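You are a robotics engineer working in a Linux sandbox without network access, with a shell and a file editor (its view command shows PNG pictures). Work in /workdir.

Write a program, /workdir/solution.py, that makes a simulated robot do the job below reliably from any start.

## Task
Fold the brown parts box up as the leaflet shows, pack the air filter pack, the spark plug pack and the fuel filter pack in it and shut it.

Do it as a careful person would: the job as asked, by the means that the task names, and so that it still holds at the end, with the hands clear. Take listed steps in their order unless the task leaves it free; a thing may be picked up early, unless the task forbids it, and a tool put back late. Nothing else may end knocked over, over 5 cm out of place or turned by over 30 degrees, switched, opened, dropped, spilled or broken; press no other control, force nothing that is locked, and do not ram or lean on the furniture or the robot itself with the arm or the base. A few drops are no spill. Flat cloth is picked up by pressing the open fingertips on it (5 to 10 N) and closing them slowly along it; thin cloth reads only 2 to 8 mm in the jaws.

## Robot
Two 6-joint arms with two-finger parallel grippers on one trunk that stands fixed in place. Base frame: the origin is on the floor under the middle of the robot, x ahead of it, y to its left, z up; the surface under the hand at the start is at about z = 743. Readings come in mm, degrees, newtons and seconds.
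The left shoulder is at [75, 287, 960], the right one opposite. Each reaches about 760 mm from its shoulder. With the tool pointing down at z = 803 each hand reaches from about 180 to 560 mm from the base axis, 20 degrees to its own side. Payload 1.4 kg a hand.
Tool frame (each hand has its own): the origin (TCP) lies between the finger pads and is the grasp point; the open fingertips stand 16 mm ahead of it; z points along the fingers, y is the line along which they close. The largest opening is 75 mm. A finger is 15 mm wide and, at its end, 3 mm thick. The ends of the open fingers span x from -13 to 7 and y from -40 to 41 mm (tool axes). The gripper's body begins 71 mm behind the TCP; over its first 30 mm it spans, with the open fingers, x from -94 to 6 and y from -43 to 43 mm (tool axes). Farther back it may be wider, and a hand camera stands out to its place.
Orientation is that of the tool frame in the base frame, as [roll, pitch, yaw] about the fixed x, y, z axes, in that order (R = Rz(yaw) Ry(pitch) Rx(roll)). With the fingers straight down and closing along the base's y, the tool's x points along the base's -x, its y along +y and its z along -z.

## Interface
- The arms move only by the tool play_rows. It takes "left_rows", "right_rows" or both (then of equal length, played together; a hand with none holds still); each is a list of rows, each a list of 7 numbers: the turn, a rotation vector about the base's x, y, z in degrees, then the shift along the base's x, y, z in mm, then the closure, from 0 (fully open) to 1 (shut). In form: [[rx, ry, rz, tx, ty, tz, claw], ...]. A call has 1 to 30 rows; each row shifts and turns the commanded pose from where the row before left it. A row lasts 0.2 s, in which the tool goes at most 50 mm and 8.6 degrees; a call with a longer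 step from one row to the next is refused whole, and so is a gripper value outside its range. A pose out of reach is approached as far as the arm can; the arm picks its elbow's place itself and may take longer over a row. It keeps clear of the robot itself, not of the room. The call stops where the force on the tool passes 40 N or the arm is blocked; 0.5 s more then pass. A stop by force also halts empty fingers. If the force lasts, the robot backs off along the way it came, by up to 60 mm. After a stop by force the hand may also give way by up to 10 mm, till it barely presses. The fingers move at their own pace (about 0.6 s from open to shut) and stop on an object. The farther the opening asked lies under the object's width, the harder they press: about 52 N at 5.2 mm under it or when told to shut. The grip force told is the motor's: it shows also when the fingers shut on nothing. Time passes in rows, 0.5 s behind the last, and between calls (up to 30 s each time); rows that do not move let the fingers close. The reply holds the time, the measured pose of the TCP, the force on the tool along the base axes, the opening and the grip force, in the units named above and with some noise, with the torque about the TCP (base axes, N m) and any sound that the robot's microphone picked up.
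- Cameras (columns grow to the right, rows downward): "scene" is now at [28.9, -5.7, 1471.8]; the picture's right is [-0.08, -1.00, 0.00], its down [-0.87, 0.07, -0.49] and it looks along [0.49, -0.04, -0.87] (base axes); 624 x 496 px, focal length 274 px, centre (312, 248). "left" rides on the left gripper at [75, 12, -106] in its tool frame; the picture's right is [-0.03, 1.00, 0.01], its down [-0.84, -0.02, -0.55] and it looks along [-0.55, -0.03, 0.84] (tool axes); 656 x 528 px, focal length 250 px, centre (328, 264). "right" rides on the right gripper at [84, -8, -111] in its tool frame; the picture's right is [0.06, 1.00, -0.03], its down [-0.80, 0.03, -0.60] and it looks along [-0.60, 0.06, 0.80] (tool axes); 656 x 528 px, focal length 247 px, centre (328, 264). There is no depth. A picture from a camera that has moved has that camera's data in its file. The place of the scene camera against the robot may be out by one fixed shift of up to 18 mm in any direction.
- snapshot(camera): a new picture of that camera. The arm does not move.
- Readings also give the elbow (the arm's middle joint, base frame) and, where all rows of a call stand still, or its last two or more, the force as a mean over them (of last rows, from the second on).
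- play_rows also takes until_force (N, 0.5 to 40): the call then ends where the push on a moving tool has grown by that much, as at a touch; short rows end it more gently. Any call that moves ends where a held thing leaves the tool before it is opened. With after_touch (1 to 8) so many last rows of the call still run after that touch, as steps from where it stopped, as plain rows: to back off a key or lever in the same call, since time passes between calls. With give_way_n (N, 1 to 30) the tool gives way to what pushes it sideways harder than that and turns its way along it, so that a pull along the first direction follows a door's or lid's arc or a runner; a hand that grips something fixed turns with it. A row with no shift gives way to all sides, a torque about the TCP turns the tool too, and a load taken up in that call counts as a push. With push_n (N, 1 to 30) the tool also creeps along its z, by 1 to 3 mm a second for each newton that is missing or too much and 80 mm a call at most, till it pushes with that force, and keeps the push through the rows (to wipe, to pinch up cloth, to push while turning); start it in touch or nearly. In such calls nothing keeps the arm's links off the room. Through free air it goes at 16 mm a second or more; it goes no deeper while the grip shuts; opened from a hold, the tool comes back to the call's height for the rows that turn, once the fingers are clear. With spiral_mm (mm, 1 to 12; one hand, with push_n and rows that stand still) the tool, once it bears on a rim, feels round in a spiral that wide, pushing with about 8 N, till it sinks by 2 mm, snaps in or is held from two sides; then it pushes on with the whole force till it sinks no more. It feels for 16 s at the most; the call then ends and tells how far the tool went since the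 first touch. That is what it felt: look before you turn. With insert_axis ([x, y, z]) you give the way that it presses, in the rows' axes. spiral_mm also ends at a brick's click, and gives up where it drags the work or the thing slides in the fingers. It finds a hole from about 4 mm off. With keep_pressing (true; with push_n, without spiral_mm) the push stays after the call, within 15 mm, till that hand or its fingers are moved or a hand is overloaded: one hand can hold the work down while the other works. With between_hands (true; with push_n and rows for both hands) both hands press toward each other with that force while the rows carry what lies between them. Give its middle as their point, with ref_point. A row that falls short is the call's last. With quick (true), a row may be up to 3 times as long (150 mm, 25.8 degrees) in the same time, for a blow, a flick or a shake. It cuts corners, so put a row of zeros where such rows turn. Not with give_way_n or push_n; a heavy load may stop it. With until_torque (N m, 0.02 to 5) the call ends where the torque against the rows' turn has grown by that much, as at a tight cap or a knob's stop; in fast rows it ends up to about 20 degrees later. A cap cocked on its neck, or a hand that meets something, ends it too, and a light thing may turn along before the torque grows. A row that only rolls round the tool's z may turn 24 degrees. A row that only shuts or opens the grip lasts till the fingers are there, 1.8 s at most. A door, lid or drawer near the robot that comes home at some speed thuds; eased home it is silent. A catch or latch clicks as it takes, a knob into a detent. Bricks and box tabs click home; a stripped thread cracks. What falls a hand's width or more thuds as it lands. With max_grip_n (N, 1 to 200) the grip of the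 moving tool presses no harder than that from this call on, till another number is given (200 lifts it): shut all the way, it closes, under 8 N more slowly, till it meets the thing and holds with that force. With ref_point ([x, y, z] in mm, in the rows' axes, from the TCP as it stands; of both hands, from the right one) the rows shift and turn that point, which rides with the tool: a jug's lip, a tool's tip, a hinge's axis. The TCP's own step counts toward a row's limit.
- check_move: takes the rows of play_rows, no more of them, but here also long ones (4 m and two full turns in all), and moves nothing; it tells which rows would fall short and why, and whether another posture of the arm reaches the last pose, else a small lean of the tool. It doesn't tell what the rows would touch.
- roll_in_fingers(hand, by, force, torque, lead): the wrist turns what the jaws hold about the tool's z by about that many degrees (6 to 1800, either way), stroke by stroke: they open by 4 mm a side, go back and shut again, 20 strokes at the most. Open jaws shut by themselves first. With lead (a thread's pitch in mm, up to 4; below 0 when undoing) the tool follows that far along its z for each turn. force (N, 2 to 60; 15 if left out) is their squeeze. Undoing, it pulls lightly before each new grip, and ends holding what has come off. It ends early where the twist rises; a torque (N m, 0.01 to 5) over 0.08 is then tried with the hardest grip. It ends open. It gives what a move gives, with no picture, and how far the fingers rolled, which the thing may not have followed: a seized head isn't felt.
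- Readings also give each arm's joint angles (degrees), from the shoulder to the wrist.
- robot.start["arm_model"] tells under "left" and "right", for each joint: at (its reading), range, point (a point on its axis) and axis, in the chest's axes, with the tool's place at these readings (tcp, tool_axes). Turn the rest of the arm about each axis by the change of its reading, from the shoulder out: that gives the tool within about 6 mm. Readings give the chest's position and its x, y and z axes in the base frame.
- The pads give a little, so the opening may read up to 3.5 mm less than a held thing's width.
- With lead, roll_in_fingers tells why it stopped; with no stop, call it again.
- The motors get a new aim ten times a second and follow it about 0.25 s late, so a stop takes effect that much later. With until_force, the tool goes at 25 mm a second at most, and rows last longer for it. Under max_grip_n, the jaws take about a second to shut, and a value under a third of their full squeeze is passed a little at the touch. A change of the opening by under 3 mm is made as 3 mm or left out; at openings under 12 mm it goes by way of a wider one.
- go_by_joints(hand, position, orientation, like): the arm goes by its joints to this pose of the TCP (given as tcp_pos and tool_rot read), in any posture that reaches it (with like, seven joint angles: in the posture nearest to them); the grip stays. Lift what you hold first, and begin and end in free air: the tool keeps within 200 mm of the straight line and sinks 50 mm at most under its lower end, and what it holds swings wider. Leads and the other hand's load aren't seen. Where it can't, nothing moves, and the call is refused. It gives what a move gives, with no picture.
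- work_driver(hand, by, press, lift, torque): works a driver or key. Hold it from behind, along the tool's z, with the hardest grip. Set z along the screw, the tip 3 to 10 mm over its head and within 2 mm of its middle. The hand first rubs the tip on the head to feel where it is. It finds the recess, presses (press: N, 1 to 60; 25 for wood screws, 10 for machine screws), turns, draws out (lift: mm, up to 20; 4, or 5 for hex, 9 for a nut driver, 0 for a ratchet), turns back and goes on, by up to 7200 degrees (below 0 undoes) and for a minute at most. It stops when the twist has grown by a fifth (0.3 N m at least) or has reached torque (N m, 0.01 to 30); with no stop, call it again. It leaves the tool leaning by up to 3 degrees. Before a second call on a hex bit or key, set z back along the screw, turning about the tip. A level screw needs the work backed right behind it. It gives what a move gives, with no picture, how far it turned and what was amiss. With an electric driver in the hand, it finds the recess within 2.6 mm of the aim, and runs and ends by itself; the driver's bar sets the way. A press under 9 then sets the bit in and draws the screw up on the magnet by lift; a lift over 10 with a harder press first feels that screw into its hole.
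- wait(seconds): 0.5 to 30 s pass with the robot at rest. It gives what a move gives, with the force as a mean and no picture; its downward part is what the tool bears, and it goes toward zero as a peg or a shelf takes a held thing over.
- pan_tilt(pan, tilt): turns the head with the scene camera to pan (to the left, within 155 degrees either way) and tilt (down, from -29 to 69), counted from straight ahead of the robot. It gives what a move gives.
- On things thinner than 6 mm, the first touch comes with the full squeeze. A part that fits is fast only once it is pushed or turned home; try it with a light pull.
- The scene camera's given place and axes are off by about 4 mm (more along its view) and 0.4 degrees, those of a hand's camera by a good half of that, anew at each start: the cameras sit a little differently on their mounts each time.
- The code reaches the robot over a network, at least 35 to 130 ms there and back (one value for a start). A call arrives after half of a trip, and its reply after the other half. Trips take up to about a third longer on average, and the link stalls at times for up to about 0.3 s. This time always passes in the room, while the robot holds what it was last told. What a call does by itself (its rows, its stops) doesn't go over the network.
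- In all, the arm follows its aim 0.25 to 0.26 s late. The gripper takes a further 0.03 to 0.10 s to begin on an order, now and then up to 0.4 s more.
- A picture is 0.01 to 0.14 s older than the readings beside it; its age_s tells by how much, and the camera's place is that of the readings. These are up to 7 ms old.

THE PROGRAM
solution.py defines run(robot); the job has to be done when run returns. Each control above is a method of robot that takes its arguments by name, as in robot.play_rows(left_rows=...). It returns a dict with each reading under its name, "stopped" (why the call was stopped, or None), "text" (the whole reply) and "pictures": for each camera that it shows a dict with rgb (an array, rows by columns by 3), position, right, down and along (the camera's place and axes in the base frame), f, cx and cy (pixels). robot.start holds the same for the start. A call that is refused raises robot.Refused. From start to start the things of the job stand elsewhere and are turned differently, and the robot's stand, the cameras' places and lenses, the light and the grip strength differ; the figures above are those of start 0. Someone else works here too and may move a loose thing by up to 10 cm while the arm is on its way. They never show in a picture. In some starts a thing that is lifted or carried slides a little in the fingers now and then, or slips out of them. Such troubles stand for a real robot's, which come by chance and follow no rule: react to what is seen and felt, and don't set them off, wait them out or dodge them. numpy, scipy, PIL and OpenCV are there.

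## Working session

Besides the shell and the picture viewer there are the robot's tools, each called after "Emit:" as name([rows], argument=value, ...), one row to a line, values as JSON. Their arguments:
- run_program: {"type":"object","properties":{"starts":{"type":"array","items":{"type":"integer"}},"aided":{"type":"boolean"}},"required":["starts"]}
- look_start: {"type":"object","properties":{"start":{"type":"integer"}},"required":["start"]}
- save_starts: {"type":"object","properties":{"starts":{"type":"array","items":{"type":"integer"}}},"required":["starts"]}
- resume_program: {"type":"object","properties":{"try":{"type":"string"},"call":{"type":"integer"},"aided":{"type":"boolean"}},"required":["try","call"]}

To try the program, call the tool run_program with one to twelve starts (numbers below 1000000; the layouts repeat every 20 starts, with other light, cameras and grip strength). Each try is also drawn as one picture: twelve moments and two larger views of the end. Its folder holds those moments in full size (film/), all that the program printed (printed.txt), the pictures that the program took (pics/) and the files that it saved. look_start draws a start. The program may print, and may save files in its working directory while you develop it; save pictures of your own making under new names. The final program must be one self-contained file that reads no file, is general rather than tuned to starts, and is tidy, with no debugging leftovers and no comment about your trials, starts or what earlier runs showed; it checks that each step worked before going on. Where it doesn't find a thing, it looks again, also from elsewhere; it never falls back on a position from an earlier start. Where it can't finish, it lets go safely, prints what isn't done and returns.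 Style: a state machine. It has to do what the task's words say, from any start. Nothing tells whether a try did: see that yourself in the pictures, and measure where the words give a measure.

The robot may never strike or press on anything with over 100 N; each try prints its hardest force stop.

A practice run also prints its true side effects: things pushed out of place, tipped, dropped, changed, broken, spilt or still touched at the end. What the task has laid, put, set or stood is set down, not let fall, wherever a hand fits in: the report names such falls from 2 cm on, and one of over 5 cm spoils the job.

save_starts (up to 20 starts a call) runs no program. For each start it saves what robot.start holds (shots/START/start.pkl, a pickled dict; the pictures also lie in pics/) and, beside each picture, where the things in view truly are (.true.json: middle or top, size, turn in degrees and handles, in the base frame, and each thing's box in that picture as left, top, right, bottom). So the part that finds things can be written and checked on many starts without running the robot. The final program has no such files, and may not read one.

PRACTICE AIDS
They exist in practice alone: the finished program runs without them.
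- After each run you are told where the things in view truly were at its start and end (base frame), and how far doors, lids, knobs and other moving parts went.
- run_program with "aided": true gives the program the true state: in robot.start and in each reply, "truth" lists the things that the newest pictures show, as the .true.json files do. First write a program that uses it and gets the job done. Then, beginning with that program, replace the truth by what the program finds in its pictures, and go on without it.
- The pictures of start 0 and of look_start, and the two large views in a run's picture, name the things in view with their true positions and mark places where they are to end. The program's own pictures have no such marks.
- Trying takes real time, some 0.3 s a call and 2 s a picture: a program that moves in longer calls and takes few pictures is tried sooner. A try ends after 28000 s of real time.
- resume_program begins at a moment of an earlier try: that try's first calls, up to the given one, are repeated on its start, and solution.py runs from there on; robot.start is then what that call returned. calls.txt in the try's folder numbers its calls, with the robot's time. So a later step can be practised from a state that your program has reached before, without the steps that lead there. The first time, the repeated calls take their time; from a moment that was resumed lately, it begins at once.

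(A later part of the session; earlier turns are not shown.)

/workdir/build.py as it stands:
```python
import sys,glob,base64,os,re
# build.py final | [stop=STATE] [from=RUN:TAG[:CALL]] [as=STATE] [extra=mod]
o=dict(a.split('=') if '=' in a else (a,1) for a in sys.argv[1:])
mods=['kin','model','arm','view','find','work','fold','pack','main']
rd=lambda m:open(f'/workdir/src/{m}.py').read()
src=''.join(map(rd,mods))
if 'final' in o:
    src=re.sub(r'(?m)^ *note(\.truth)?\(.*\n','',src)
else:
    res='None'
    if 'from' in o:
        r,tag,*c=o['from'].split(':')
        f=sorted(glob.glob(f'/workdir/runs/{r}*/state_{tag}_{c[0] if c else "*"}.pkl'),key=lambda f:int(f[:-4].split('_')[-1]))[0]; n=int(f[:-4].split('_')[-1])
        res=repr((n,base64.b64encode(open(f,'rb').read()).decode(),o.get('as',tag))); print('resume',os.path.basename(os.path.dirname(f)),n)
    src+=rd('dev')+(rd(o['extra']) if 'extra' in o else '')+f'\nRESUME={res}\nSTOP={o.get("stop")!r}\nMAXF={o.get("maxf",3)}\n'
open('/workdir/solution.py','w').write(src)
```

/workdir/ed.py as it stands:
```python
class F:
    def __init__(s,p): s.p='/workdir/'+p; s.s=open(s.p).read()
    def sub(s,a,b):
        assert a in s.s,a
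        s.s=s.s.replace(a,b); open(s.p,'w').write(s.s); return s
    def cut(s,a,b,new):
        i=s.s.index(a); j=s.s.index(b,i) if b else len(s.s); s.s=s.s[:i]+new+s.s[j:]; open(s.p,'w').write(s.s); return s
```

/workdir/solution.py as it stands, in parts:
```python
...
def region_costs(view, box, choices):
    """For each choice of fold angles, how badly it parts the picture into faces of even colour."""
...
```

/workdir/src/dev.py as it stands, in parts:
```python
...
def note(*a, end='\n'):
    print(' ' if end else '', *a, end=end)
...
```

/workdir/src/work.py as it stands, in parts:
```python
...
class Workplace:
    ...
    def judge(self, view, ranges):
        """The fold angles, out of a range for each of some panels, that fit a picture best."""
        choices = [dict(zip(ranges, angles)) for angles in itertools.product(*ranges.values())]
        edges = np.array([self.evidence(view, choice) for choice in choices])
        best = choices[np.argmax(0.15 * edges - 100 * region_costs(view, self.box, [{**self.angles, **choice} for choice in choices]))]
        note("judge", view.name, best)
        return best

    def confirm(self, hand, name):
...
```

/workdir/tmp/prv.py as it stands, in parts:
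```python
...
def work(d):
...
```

```bash
cd /workdir && grep -n "note" src/{kin,model,arm,view,find,work,fold,pack,main}.py | cut -c1-190
```

```text
src/view.py:390:        note("survey", view.name, round(share, 2))
src/work.py:143:            note("trimmed", hand)
src/work.py:165:        note("hold", hand, self.tip(hand) - p, self.arm[hand].force)
src/work.py:228:        note("locate", view.name, round(share, 2), (inv(self.box) @ box)[:2, 3], {n: round(angles[n]) for n in loose})
src/work.py:257:        note("judge", view.name, best)
src/work.py:269:            note("confirm", name, round(edges[abs(off - 4) <= 17].max(), 1), round(edges[off < -35].max(), 1))
src/work.py:285:            note("blank", found, share)
src/work.py:297:        note("tint", self.tint * 10)
src/work.py:305:            note("calibrate", hand, seen, self.arm[hand].offset, self.arm[hand].mount, survey.place)
src/work.py:361:        note("slide", part, [g[0] for g in grips.values()])
src/work.py:372:        note("slid", *[(heading[h] * length[h])[:2] for h in hands], *[d[:2] for d in drag.values()], *[(spot(h, 1) - self.tip(h))[:2] for h in hands], *[self.arm[h].force fo
src/fold.py:49:            note("pry", lean, arm.width, end="")
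src/fold.py:52:            note("", arm.width, end="")
src/fold.py:56:            note(" saw", round(self.angles[name]), end=" ")
src/fold.py:57:            note.truth(self, hand)
src/fold.py:76:            note("%.0f/%.0f/%.0f" % (angle, force, radius - s.radius), end="")
src/fold.py:82:        note()
src/fold.py:104:        note.truth(self, hand)
src/fold.py:148:        note.truth(self, hand)
src/fold.py:181:        note("pinch", self.arm[hand].width, self.tip(hand), end="")
src/fold.py:182:        note.truth(self, hand)
src/fold.py:186:        note("carried", self.arm[hand].width, np.array(wall.polar(self.tip(hand), 0)), end="")
src/fold.py:187:        note.truth(self, hand)
src/fold.py:189:        note("slid", self.arm[hand].width, np.array(wall.polar(self.tip(hand), 0)), end="")
src/fold.py:190:        note.truth(self, hand)
src/fold.py:201:        note("pinch", self.arm[hand].width, np.array(wall.polar(self.tip(hand), 0)), end="")
src/fold.py:202:        note.truth(self, hand)
src/fold.py:207:            note("rim", rim, round(force), self.arm[hand].width, np.array(wall.polar(self.tip(hand), 0)), end="")
src/fold.py:208:            note.truth(self, hand)
src/fold.py:236:            note("roll", y, self.tip(hand, finger), end="")
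src/fold.py:237:            note.truth(self, hand)
src/fold.py:240:            note("roll", angles, self.tip(hand), end="")
src/fold.py:241:            note.truth(self, hand)
src/fold.py:246:                note("pinch", self.arm[hand].width, self.tip(hand), end="")
src/fold.py:247:                note.truth(self, hand)
src/fold.py:261:            note("latch", lean, self.arm[hand].width, self.tip(hand), self.rig.clicks)
src/fold.py:269:        note("press", self.tip(hand))
src/fold.py:280:        note("wall", self.arm[hand].width)
src/fold.py:299:            note("turn", name, turn)
src/fold.py:318:        note("clearest", clearest)
src/fold.py:332:            note.truth(self, hand)
src/fold.py:348:        note("flap", self.arm[hand].width)
src/fold.py:351:        note("flap", self.arm[hand].width)
src/fold.py:352:        note.truth(self, self.fore)
src/fold.py:366:        note.truth(self, self.fore)
src/fold.py:383:        note.truth(self, guide)
src/fold.py:389:        note("lag", lag)
src/fold.py:390:        note.truth(self, guide)
src/fold.py:392:        note("lag", lag)
src/fold.py:393:        note.truth(self, guide)
src/fold.py:395:        note.truth(self, guide)
src/pack.py:38:                    note("seek", name, found[0].T[:2, 3], found[0].size, round(found[0].misfit, 1), len(found))
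src/pack.py:78:                note("sight", name, pack.T[:2, 3], np.array(gap(pack.T, near)), pack.size, round(pack.misfit, 1))
src/pack.py:108:        note("pick", hand, how)
src/pack.py:116:        note("width", arm.width, pack.size[1])
src/pack.py:148:        note("lack", round(lack, 1), arm.width)
src/main.py:34:        note("goal", self.goal[:2, 3], np.degrees(self.goal[1, 0]))
src/main.py:49:        note("off", round(shift), round(turn))
```

```bash
cd /workdir && sed -n 252,259p src/work.py && python3 - <<'E'
from ed import F
F('src/work.py').sub('''        best = choices[np.argmax(0.15 * edges - 100 * region_costs(view, self.box, [{**self.angles, **choice} for choice in choices]))]
        note("judge", view.name, best)
        return best
''','''        regions = region_costs(view, self.box, [{**self.angles, **choice} for choice in choices])
        return choices[np.argmax(0.15 * edges - 100 * regions)]
''')
E
python3 build.py final && python3 -m py_compile solution.py && grep -n -A6 "def judge(" solution.py && cp solution.py solution_final096.py && cat q.sh f.sh
```

```text
    def judge(self, view, ranges):
        """The fold angles, out of a range for each of some panels, that fit a picture best."""
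        choices = [dict(zip(ranges, angles)) for angles in itertools.product(*ranges.values())]
        edges = np.array([self.evidence(view, choice) for choice in choices])
        best = choices[np.argmax(0.15 * edges - 100 * region_costs(view, self.box, [{**self.angles, **choice} for choice in choices]))]
        note("judge", view.name, best)
        return best

1187:    def judge(self, view, ranges):
1188-        """The fold angles, out of a range for each of some panels, that fit a picture best."""
1189-        choices = [dict(zip(ranges, angles)) for angles in itertools.product(*ranges.values())]
1190-        edges = np.array([self.evidence(view, choice) for choice in choices])
1191-        regions = region_costs(view, self.box, [{**self.angles, **choice} for choice in choices])
1192-        return choices[np.argmax(0.15 * edges - 100 * regions)]
1193-
#!/bin/bash
# q.sh RUN [grep pattern]: compact log
for d in $(ls -d runs/${1}*); do echo "## $d"; sed -z -E 's/ *# [0-9]+ stops so far[^\n]*\n//g' $d/printed.txt | sed 's/ *$//' | grep -v '^$' | grep -v -E '^  survey|\^|^    |^  File|Traceback' | grep -E "${2:-.}" | sed -E 's/\[ +/[/g; s/  +/ /g; s/\. / /g; s/\.\]/]/g; s/ filter pack| plug pack//g; s/the commanded pose is now the measured one//' | cut -c1-${W:-170}; done
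W=${W:-260} ./q.sh $1 "${2:-.}" | sed -E 's/ ?T ([a-z_:+-]+ )?n[0-9]+ ([-0-9]+ [-0-9]+) [0-9]+ ([-0-9]+) [0-9]+ d \[[^]]*\]/ T \1\2 \3/' | grep -v -E "^T (air|spark|fuel)"
```

Emit:
run_program(starts=[120,121,122,123,124,125,126,127,128,129,130,131])

```text
start 120: the program ran to its end; ended at 670 s after 430 calls; force stops 1, the hardest at 40 N; side effects: none; picture: runs/096_start120/film.png
truly, at the start (base frame, mm): brown parts box middle [376.0, -61.0, 744.0], turned 11.0 degrees; air filter pack middle [496.0, 367.0, 753.0], turned 2.0 degrees; brown parts box inside top [376.0, -60.0, 746.0], turned 11.0 degrees; spark plug pack middle [508.0, -373.0, 756.0], turned -12.0 degrees; fuel filter pack middle [581.0, -200.0, 754.0], turned -77.0 degrees; brown parts box back wall middle [356.0, 45.0, 744.0], turned to -0.0 degrees (shut 90.0, open 0.0); brown parts box lid middle [338.0, 147.0, 744.0], turned to 0.0 degrees (shut 90.0, open 0.0); brown parts box left lid wing middle [226.0, 129.0, 744.0], turned to 0.0 degrees (shut 90.0, open 0.0); brown parts box left back ear middle [236.0, 22.0, 744.0], turned to 0.0 degrees (shut 90.0, open 0.0); brown parts box lid flap middle [320.0, 243.0, 744.0], turned to 0.0 degrees (shut 90.0, open 0.0); brown parts box right lid wing middle [448.0, 170.0, 744.0], turned to 0.0 degrees (shut 90.0, open 0.0); brown parts box right back ear middle [477.0, 67.0, 744.0], turned to 0.0 degrees (shut 90.0, open 0.0); brown parts box left side middle [255.0, -84.0, 744.0], turned to 0.0 degrees (shut 90.0, open 0.0); brown parts box right side middle [497.0, -39.0, 744.0], turned to 0.0 degrees (shut 90.0, open 0.0); brown parts box front wall middle [396.0, -168.0, 744.0], turned to -0.0 degrees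 (shut 90.0, open 0.0); brown parts box left front ear middle [275.0, -189.0, 744.0], turned to -0.0 degrees (shut 90.0, open 0.0)
truly, at the end (base frame, mm): brown parts box middle [385.0, -82.0, 744.0], turned -1.0 degrees; air filter pack middle [379.0, -86.0, 756.0], turned -91.0 degrees; brown parts box inside top [385.0, -80.0, 746.0], turned -1.0 degrees; spark plug pack middle [327.0, -80.0, 759.0], turned 89.0 degrees; fuel filter pack middle [651.0, -210.0, 754.0], turned -86.0 degrees; brown parts box lid flap middle [389.0, 228.0, 744.0], turned to 0.0 degrees (shut 90.0, open 0.0); brown parts box wall top middle [383.0, -160.0, 797.0], turned to 90.2 degrees (shut 90.0, open 0.0); brown parts box front wall middle [383.0, -164.0, 771.0], turned to 89.5 degrees (shut 90.0, open 0.0); brown parts box inner wall middle [383.0, -156.0, 771.0], turned to 89.0 degrees (shut 90.0, open 0.0); brown parts box left lid wing middle [276.0, 135.0, 744.0], turned to 0.0 degrees (shut 90.0, open 0.0); brown parts box right front ear middle [451.0, -161.0, 771.0], turned to 89.6 degrees (shut 90.0, open 0.0); brown parts box left side middle [288.0, -80.0, 771.0], turned to 89.2 degrees (shut 90.0, open 0.0); brown parts box lid middle [388.0, 130.0, 744.0], turned to -0.0 degrees (shut 90.0, open 0.0)
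truly, parts that move: brown parts box back wall turns from 90 (shut) to 0 (open) degrees: -0 at the start, -0 to -0 on the way, 0 at the end; brown parts box lid turns from 90 (shut) to 0 (open) degrees: 0 at the start, 0 to 0 on the way, -0 at the end; brown parts box left lid wing turns from 90 (shut) to 0 (open) degrees: 0 at the start, 0 to 0.1 on the way, 0 at the end; brown parts box left back ear turns from 90 (shut) to 0 (open) degrees: 0 at the start, -23.9 to 163 on the way, 85 at the end; brown parts box lid flap turns from 90 (shut) to 0 (open) degrees: 0 at the start, 0 to 0 on the way, 0 at the end; brown parts box right lid wing turns from 90 (shut) to 0 (open) degrees: 0 at the start, 0 to 0 on the way, 0 at the end; brown parts box right back ear turns from 90 (shut) to 0 (open) degrees: 0 at the start, -24.7 to 163.1 on the way, 85.8 at the end; brown parts box left side turns from 90 (shut) to 0 (open) degrees: 0 at the start, 0 to 145.3 on the way, 89.2 at the end
Trouble in making room: the fuel filter pack is not between the fingers
Trouble in packing: the fuel filter pack lies out of reach
Trouble in packing: the fuel filter pack lies out of reach
Trouble in packing: the fuel filter pack lies out of reach
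Trouble in packing: the fuel filter pack lies out of reach
Trouble in packing: the fuel filter pack lies out of reach
Not done: packing, folding the wings and the flap, folding the back wall up, shutting the lid, pressing the lid home.

start 121: the program ran to its end; ended at 941 s after 630 calls; force stops 0; side effects: none; picture: runs/096_start121/film.png
truly, at the start (base frame, mm): brown parts box middle [324.0, -103.0, 734.0], turned 2.0 degrees; air filter pack middle [324.0, -352.0, 743.0], turned 176.0 degrees; brown parts box inside top [324.0, -101.0, 735.0], turned 2.0 degrees; spark plug pack middle [484.0, -377.0, 745.0], turned -32.0 degrees; fuel filter pack middle [420.0, 356.0, 744.0], turned -130.0 degrees; brown parts box inner wall middle [328.0, -270.0, 734.0], turned to -0.0 degrees (shut 90.0, open 0.0); brown parts box lid middle [318.0, 109.0, 734.0], turned to 0.0 degrees (shut 90.0, open 0.0); brown parts box back wall middle [321.0, 6.0, 734.0], turned to -0.0 degrees (shut 90.0, open 0.0); brown parts box wall top middle [327.0, -241.0, 734.0], turned to -0.0 degrees (shut 90.0, open 0.0); brown parts box left lid wing middle [205.0, 109.0, 734.0], turned to 0.0 degrees (shut 90.0, open 0.0); brown parts box left back ear middle [198.0, 2.0, 734.0], turned to 0.0 degrees (shut 90.0, open 0.0); brown parts box front wall middle [327.0, -211.0, 734.0], turned to -0.0 degrees (shut 90.0, open 0.0); brown parts box left front ear middle [204.0, -213.0, 734.0], turned to -0.0 degrees (shut 90.0, open 0.0); brown parts box lid flap middle [315.0, 207.0, 734.0], turned to 0.0 degrees (shut 90.0, open 0.0); brown parts box right lid wing middle [430.0, 115.0, 734.0], turned to 0.0 degrees (shut 90.0, open 0.0); brown parts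 box right back ear middle [444.0, 8.0, 734.0], turned to 0.0 degrees (shut 90.0, open 0.0)
truly, at the end (base frame, mm): brown parts box wall top middle [397.0, -159.0, 787.0], turned to 89.3 degrees (shut 90.0, open 0.0); brown parts box front wall middle [397.0, -162.0, 761.0], turned to 89.5 degrees (shut 90.0, open 0.0); brown parts box inner wall middle [397.0, -155.0, 761.0], turned to 89.9 degrees (shut 90.0, open 0.0); brown parts box left side middle [304.0, -75.0, 761.0], turned to 89.7 degrees (shut 90.0, open 0.0); brown parts box left lid wing middle [310.0, -71.0, 763.0], turned to 91.7 degrees (shut 90.0, open 0.0); brown parts box lid middle [401.0, -73.0, 784.0], turned to 94.7 degrees (shut 90.0, open 0.0)
truly, parts that move: brown parts box inner wall turns from 90 (shut) to 0 (open) degrees: -0 at the start, -0 to 108.3 on the way, 89.9 at the end; brown parts box lid turns from 90 (shut) to 0 (open) degrees: 0 at the start, -1.2 to 94.7 on the way, 94.7 at the end; brown parts box back wall turns from 90 (shut) to 0 (open) degrees: -0 at the start, -0.3 to 90.5 on the way, 87.8 at the end; brown parts box wall top turns from 90 (shut) to 0 (open) degrees: -0 at the start, -0 to 97.3 on the way, 89.3 at the end; brown parts box left lid wing turns from 90 (shut) to 0 (open) degrees: 0 at the start, 0 to 169.7 on the way, 91.7 at the end; brown parts box left back ear turns from 90 (shut) to 0 (open) degrees: 0 at the start, -11.8 to 163.7 on the way, 89.6 at the end; brown parts box front wall turns from 90 (shut) to 0 (open) degrees: -0 at the start, -0.1 to 91.2 on the way, 89.5 at the end; brown parts box left front ear turns from 90 (shut) to 0 (open) degrees: -0 at the start, -11.8 to 159.4 on the way, 89.6 at the end
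The box is folded, packed and shut.

start 122: the program ran to its end; ended at 1029 s after 683 calls; force stops 1, the hardest at 40 N; side effects: none; picture: runs/096_start122/film.png
truly, at the start (base frame, mm): brown parts box middle [278.0, 39.0, 735.0], turned 13.0 degrees; air filter pack middle [335.0, 443.0, 745.0], turned -150.0 degrees; brown parts box inside top [278.0, 41.0, 737.0], turned 13.0 degrees; spark plug pack middle [331.0, -286.0, 746.0], turned 20.0 degrees; fuel filter pack middle [225.0, -218.0, 746.0], turned 167.0 degrees; brown parts box right back ear middle [375.0, 171.0, 735.0], turned to 0.0 degrees (shut 90.0, open 0.0); brown parts box inner wall middle [315.0, -124.0, 735.0], turned to -0.0 degrees (shut 90.0, open 0.0); brown parts box right lid wing middle [342.0, 273.0, 735.0], turned to 0.0 degrees (shut 90.0, open 0.0); brown parts box wall top middle [308.0, -96.0, 735.0], turned to -0.0 degrees (shut 90.0, open 0.0); brown parts box back wall middle [255.0, 145.0, 735.0], turned to -0.0 degrees (shut 90.0, open 0.0); brown parts box front wall middle [302.0, -66.0, 735.0], turned to -0.0 degrees (shut 90.0, open 0.0); brown parts box lid middle [232.0, 245.0, 735.0], turned to 0.0 degrees (shut 90.0, open 0.0); brown parts box right side middle [399.0, 66.0, 735.0], turned to 0.0 degrees (shut 90.0, open 0.0); brown parts box right front ear middle [422.0, -39.0, 735.0], turned to -0.0 degrees (shut 90.0, open 0.0); brown parts box left front ear middle [182.0, -92.0, 735.0], turned to -0.0 degrees (shut 90.0, open 0.0); brown parts box lid flap middle [211.0, 342.0, 735.0], turned to 0.0 degrees (shut 90.0, open 0.0)
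truly, at the end (base frame, mm): brown parts box wall top middle [383.0, -129.0, 788.0], turned to 88.8 degrees (shut 90.0, open 0.0); brown parts box front wall middle [383.0, -133.0, 762.0], turned to 89.5 degrees (shut 90.0, open 0.0); brown parts box inner wall middle [383.0, -125.0, 762.0], turned to 90.4 degrees (shut 90.0, open 0.0); brown parts box left side middle [286.0, -51.0, 762.0], turned to 89.7 degrees (shut 90.0, open 0.0); brown parts box left lid wing middle [291.0, -47.0, 765.0], turned to 93.4 degrees (shut 90.0, open 0.0); green shorts middle [359.0, -784.0, 761.0], its own corners (two of the hem, then the upper outer ends) [[402.0, -822.0, 735.0], [399.0, -696.0, 735.0], [401.0, -755.0, 746.0], [449.0, -786.0, 735.0]], the middle of its top edge [385.0, -644.0, 767.0], 24% lying open; brown parts box lid middle [382.0, -44.0, 785.0], turned to 94.6 degrees (shut 90.0, open 0.0); brown parts box back wall middle [382.0, 32.0, 762.0], turned to 87.8 degrees (shut 90.0, open 0.0)
truly, parts that move: brown parts box right back ear turns from 90 (shut) to 0 (open) degrees: 0 at the start, -24.5 to 163.3 on the way, 89.4 at the end; brown parts box inner wall turns from 90 (shut) to 0 (open) degrees: -0 at the start, -0 to 108.5 on the way, 90.4 at the end; brown parts box right lid wing turns from 90 (shut) to 0 (open) degrees: 0 at the start, 0 to 172 on the way, 91.3 at the end; brown parts box wall top turns from 90 (shut) to 0 (open) degrees: -0 at the start, -0.1 to 97.2 on the way, 88.8 at the end; brown parts box back wall turns from 90 (shut) to 0 (open) degrees: -0 at the start, -0.1 to 90.5 on the way, 87.8 at the end; brown parts box front wall turns from 90 (shut) to 0 (open) degrees: -0 at the start, -0.3 to 90.5 on the way, 89.5 at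 the end; brown parts box lid turns from 90 (shut) to 0 (open) degrees: 0 at the start, -0.7 to 94.6 on the way, 94.6 at the end; brown parts box right side turns from 90 (shut) to 0 (open) degrees: 0 at the start, 0 to 145.3 on the way, 89.7 at the end
The box is folded, packed and shut.

start 123: the program ran to its end; ended at 1105 s after 761 calls; force stops 0; side effects: none; picture: runs/096_start123/film.png
truly, at the start (base frame, mm): brown parts box middle [356.0, 110.0, 736.0], turned 2.0 degrees; air filter pack middle [517.0, -268.0, 746.0], turned -11.0 degrees; brown parts box inside top [356.0, 112.0, 738.0], turned 2.0 degrees; spark plug pack middle [203.0, 450.0, 747.0], turned 28.0 degrees; fuel filter pack middle [347.0, -137.0, 747.0], turned -49.0 degrees; brown parts box back wall middle [351.0, 219.0, 736.0], turned to -0.0 degrees (shut 90.0, open 0.0); brown parts box lid middle [347.0, 322.0, 736.0], turned to 0.0 degrees (shut 90.0, open 0.0); brown parts box left back ear middle [228.0, 213.0, 736.0], turned to 0.0 degrees (shut 90.0, open 0.0); brown parts box left lid wing middle [234.0, 320.0, 736.0], turned to 0.0 degrees (shut 90.0, open 0.0); brown parts box right back ear middle [474.0, 223.0, 736.0], turned to 0.0 degrees (shut 90.0, open 0.0); brown parts box left side middle [233.0, 105.0, 736.0], turned to 0.0 degrees (shut 90.0, open 0.0); brown parts box right lid wing middle [459.0, 330.0, 736.0], turned to 0.0 degrees (shut 90.0, open 0.0); brown parts box lid flap middle [342.0, 420.0, 736.0], turned to 0.0 degrees (shut 90.0, open 0.0); brown parts box right side middle [479.0, 116.0, 736.0], turned to 0.0 degrees (shut 90.0, open 0.0); brown parts box front wall middle [360.0, 2.0, 736.0], turned to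 -0.0 degrees (shut 90.0, open 0.0); brown parts box left front ear middle [238.0, -2.0, 736.0], turned to -0.0 degrees (shut 90.0, open 0.0)
truly, at the end (base frame, mm): brown parts box wall top middle [402.0, -162.0, 790.0], turned to 88.3 degrees (shut 90.0, open 0.0); brown parts box front wall middle [402.0, -165.0, 763.0], turned to 89.5 degrees (shut 90.0, open 0.0); brown parts box inner wall middle [402.0, -158.0, 764.0], turned to 90.9 degrees (shut 90.0, open 0.0); brown parts box left side middle [305.0, -83.0, 763.0], turned to 89.7 degrees (shut 90.0, open 0.0); brown parts box left lid wing middle [311.0, -78.0, 766.0], turned to 91.9 degrees (shut 90.0, open 0.0); brown parts box lid middle [402.0, -76.0, 786.0], turned to 94.6 degrees (shut 90.0, open 0.0); green shorts middle [578.0, -678.0, 762.0], its own corners (two of the hem, then the upper outer ends) [[629.0, -705.0, 736.0], [595.0, -583.0, 736.0], [611.0, -640.0, 748.0], [665.0, -658.0, 736.0]], the middle of its top edge [570.0, -535.0, 769.0], 24% lying open
truly, parts that move: brown parts box back wall turns from 90 (shut) to 0 (open) degrees: -0 at the start, -0.1 to 90.5 on the way, 87.8 at the end; brown parts box lid turns from 90 (shut) to 0 (open) degrees: 0 at the start, -0.7 to 94.6 on the way, 94.6 at the end; brown parts box left back ear turns from 90 (shut) to 0 (open) degrees: 0 at the start, -18.8 to 164.7 on the way, 89.6 at the end; brown parts box left lid wing turns from 90 (shut) to 0 (open) degrees: 0 at the start, 0 to 172 on the way, 91.9 at the end; brown parts box right back ear turns from 90 (shut) to 0 (open) degrees: 0 at the start, -13.5 to 165.6 on the way, 89.4 at the end; brown parts box left side turns from 90 (shut) to 0 (open) degrees: 0 at the start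, 0 to 143.3 on the way, 89.7 at the end; brown parts box right lid wing turns from 90 (shut) to 0 (open) degrees: 0 at the start, 0 to 172 on the way, 93.4 at the end; brown parts box lid flap turns from 90 (shut) to 0 (open) degrees: 0 at the start, 0 to 124.8 on the way, 85.1 at the end
Trouble in packing: the spark plug pack has slipped out of the fingers
The box is folded, packed and shut.

start 124: the program ran to its end; ended at 951 s after 628 calls; force stops 0; side effects: none; picture: runs/096_start124/film.png
truly, at the start (base frame, mm): brown parts box middle [421.0, -79.0, 742.0], turned 13.0 degrees; air filter pack middle [380.0, -391.0, 752.0], turned -23.0 degrees; brown parts box inside top [420.0, -77.0, 743.0], turned 13.0 degrees; spark plug pack middle [639.0, -272.0, 753.0], turned -82.0 degrees; fuel filter pack middle [442.0, 336.0, 752.0], turned -56.0 degrees; brown parts box left lid wing middle [264.0, 106.0, 742.0], turned to 0.0 degrees (shut 90.0, open 0.0); brown parts box left front ear middle [324.0, -210.0, 742.0], turned to -0.0 degrees (shut 90.0, open 0.0); brown parts box lid middle [375.0, 128.0, 742.0], turned to 0.0 degrees (shut 90.0, open 0.0); brown parts box left back ear middle [277.0, 0.0, 742.0], turned to 0.0 degrees (shut 90.0, open 0.0); brown parts box back wall middle [397.0, 27.0, 742.0], turned to -0.0 degrees (shut 90.0, open 0.0); brown parts box inner wall middle [457.0, -242.0, 742.0], turned to -0.0 degrees (shut 90.0, open 0.0); brown parts box wall top middle [451.0, -213.0, 742.0], turned to -0.0 degrees (shut 90.0, open 0.0); brown parts box front wall middle [444.0, -184.0, 742.0], turned to -0.0 degrees (shut 90.0, open 0.0); brown parts box lid flap middle [353.0, 224.0, 742.0],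 turned to 0.0 degrees (shut 90.0, open 0.0); brown parts box left side middle [301.0, -105.0, 742.0], turned to 0.0 degrees (shut 90.0, open 0.0); brown parts box right lid wing middle [484.0, 155.0, 742.0], turned to 0.0 degrees (shut 90.0, open 0.0)
truly, at the end (base frame, mm): brown parts box wall top middle [408.0, -159.0, 795.0], turned to 89.3 degrees (shut 90.0, open 0.0); brown parts box front wall middle [408.0, -162.0, 769.0], turned to 89.5 degrees (shut 90.0, open 0.0); brown parts box inner wall middle [408.0, -155.0, 769.0], turned to 90.0 degrees (shut 90.0, open 0.0); brown parts box left side middle [309.0, -84.0, 769.0], turned to 89.7 degrees (shut 90.0, open 0.0); brown parts box left lid wing middle [314.0, -79.0, 771.0], turned to 93.3 degrees (shut 90.0, open 0.0); brown parts box lid middle [405.0, -74.0, 792.0], turned to 94.5 degrees (shut 90.0, open 0.0)
truly, parts that move: brown parts box left lid wing turns from 90 (shut) to 0 (open) degrees: 0 at the start, 0 to 172 on the way, 93.3 at the end; brown parts box left front ear turns from 90 (shut) to 0 (open) degrees: -0 at the start, -25.1 to 161.9 on the way, 89.6 at the end; brown parts box lid turns from 90 (shut) to 0 (open) degrees: 0 at the start, -0.7 to 94.5 on the way, 94.5 at the end; brown parts box left back ear turns from 90 (shut) to 0 (open) degrees: 0 at the start, -25.1 to 159.7 on the way, 89.7 at the end; brown parts box back wall turns from 90 (shut) to 0 (open) degrees: -0 at the start, -0.5 to 90.5 on the way, 87.9 at the end; brown parts box inner wall turns from 90 (shut) to 0 (open) degrees: -0 at the start, -0 to 108.5 on the way, 90 at the end; brown parts box wall top turns from 90 (shut) to 0 (open) degrees: -0 at the start, -0.1 to 96.4 on the way, 89.3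 at the end; brown parts box front wall turns from 90 (shut) to 0 (open) degrees: -0 at the start, -0.1 to 90.5 on the way, 89.5 at the end
Trouble in packing: the fingers have not got down round the spark plug pack
The box is folded, packed and shut.

start 125: the program ran to its end; ended at 1064 s after 676 calls; force stops 0; side effects: none; picture: runs/096_start125/film.png
truly, at the start (base frame, mm): brown parts box middle [405.0, 15.0, 746.0], turned -28.0 degrees; air filter pack middle [426.0, 408.0, 756.0], turned 70.0 degrees; brown parts box inside top [406.0, 17.0, 748.0], turned -28.0 degrees; spark plug pack middle [509.0, -288.0, 757.0], turned -94.0 degrees; fuel filter pack middle [264.0, -199.0, 758.0], turned 104.0 degrees; brown parts box inner wall middle [328.0, -133.0, 746.0], turned to -0.0 degrees (shut 90.0, open 0.0); brown parts box left back ear middle [346.0, 168.0, 746.0], turned to 0.0 degrees (shut 90.0, open 0.0); brown parts box left side middle [296.0, 73.0, 746.0], turned to 0.0 degrees (shut 90.0, open 0.0); brown parts box wall top middle [341.0, -107.0, 746.0], turned to -0.0 degrees (shut 90.0, open 0.0); brown parts box front wall middle [355.0, -81.0, 746.0], turned to -0.0 degrees (shut 90.0, open 0.0); brown parts box right front ear middle [464.0, -137.0, 746.0], turned to -0.0 degrees (shut 90.0, open 0.0); brown parts box back wall middle [455.0, 111.0, 746.0], turned to -0.0 degrees (shut 90.0, open 0.0); brown parts box left lid wing middle [405.0, 258.0, 746.0], turned to 0.0 degrees (shut 90.0, open 0.0); brown parts box left front ear middle [246.0, -23.0, 746.0], turned to -0.0 degrees (shut 90.0, open 0.0); brown parts box right side middle [514.0, -42.0, 746.0], turned to 0.0 degrees (shut 90.0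, open 0.0); brown parts box lid middle [503.0, 203.0, 746.0], turned to 0.0 degrees (shut 90.0, open 0.0)
truly, at the end (base frame, mm): brown parts box wall top middle [393.0, -174.0, 800.0], turned to 88.8 degrees (shut 90.0, open 0.0); brown parts box front wall middle [393.0, -177.0, 773.0], turned to 89.5 degrees (shut 90.0, open 0.0); brown parts box inner wall middle [393.0, -170.0, 773.0], turned to 90.5 degrees (shut 90.0, open 0.0); brown parts box left side middle [301.0, -90.0, 773.0], turned to 89.7 degrees (shut 90.0, open 0.0); brown parts box left lid wing middle [307.0, -86.0, 776.0], turned to 94.1 degrees (shut 90.0, open 0.0); brown parts box lid middle [398.0, -89.0, 796.0], turned to 94.6 degrees (shut 90.0, open 0.0); green shorts middle [462.0, -713.0, 772.0], its own corners (two of the hem, then the upper outer ends) [[507.0, -750.0, 746.0], [497.0, -623.0, 746.0], [501.0, -683.0, 758.0], [551.0, -711.0, 746.0]], the middle of its top edge [481.0, -572.0, 778.0], 24% lying open; brown parts box right side middle [494.0, -101.0, 773.0], turned to 89.7 degrees (shut 90.0, open 0.0)
truly, parts that move: brown parts box inner wall turns from 90 (shut) to 0 (open) degrees: -0 at the start, -0 to 109.5 on the way, 90.5 at the end; brown parts box left back ear turns from 90 (shut) to 0 (open) degrees: 0 at the start, -18.6 to 162.8 on the way, 89.6 at the end; brown parts box left side turns from 90 (shut) to 0 (open) degrees: 0 at the start, 0 to 143.3 on the way, 89.7 at the end; brown parts box wall top turns from 90 (shut) to 0 (open) degrees: -0 at the start, -0.4 to 99.8 on the way, 88.8 at the end; brown parts box front wall turns from 90 (shut) to 0 (open) degrees: -0 at the start, -0.3 to 90.5 on the way, 89.5 at the end; brown parts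 box right front ear turns from 90 (shut) to 0 (open) degrees: -0 at the start, -27.5 to 159 on the way, 89.6 at the end; brown parts box back wall turns from 90 (shut) to 0 (open) degrees: -0 at the start, -0.1 to 90.5 on the way, 87.8 at the end; brown parts box left lid wing turns from 90 (shut) to 0 (open) degrees: 0 at the start, 0 to 172 on the way, 94.1 at the end
The box is folded, packed and shut.

start 126: the program ran to its end; ended at 1054 s after 772 calls; force stops 0; side effects: none; picture: runs/096_start126/film.png
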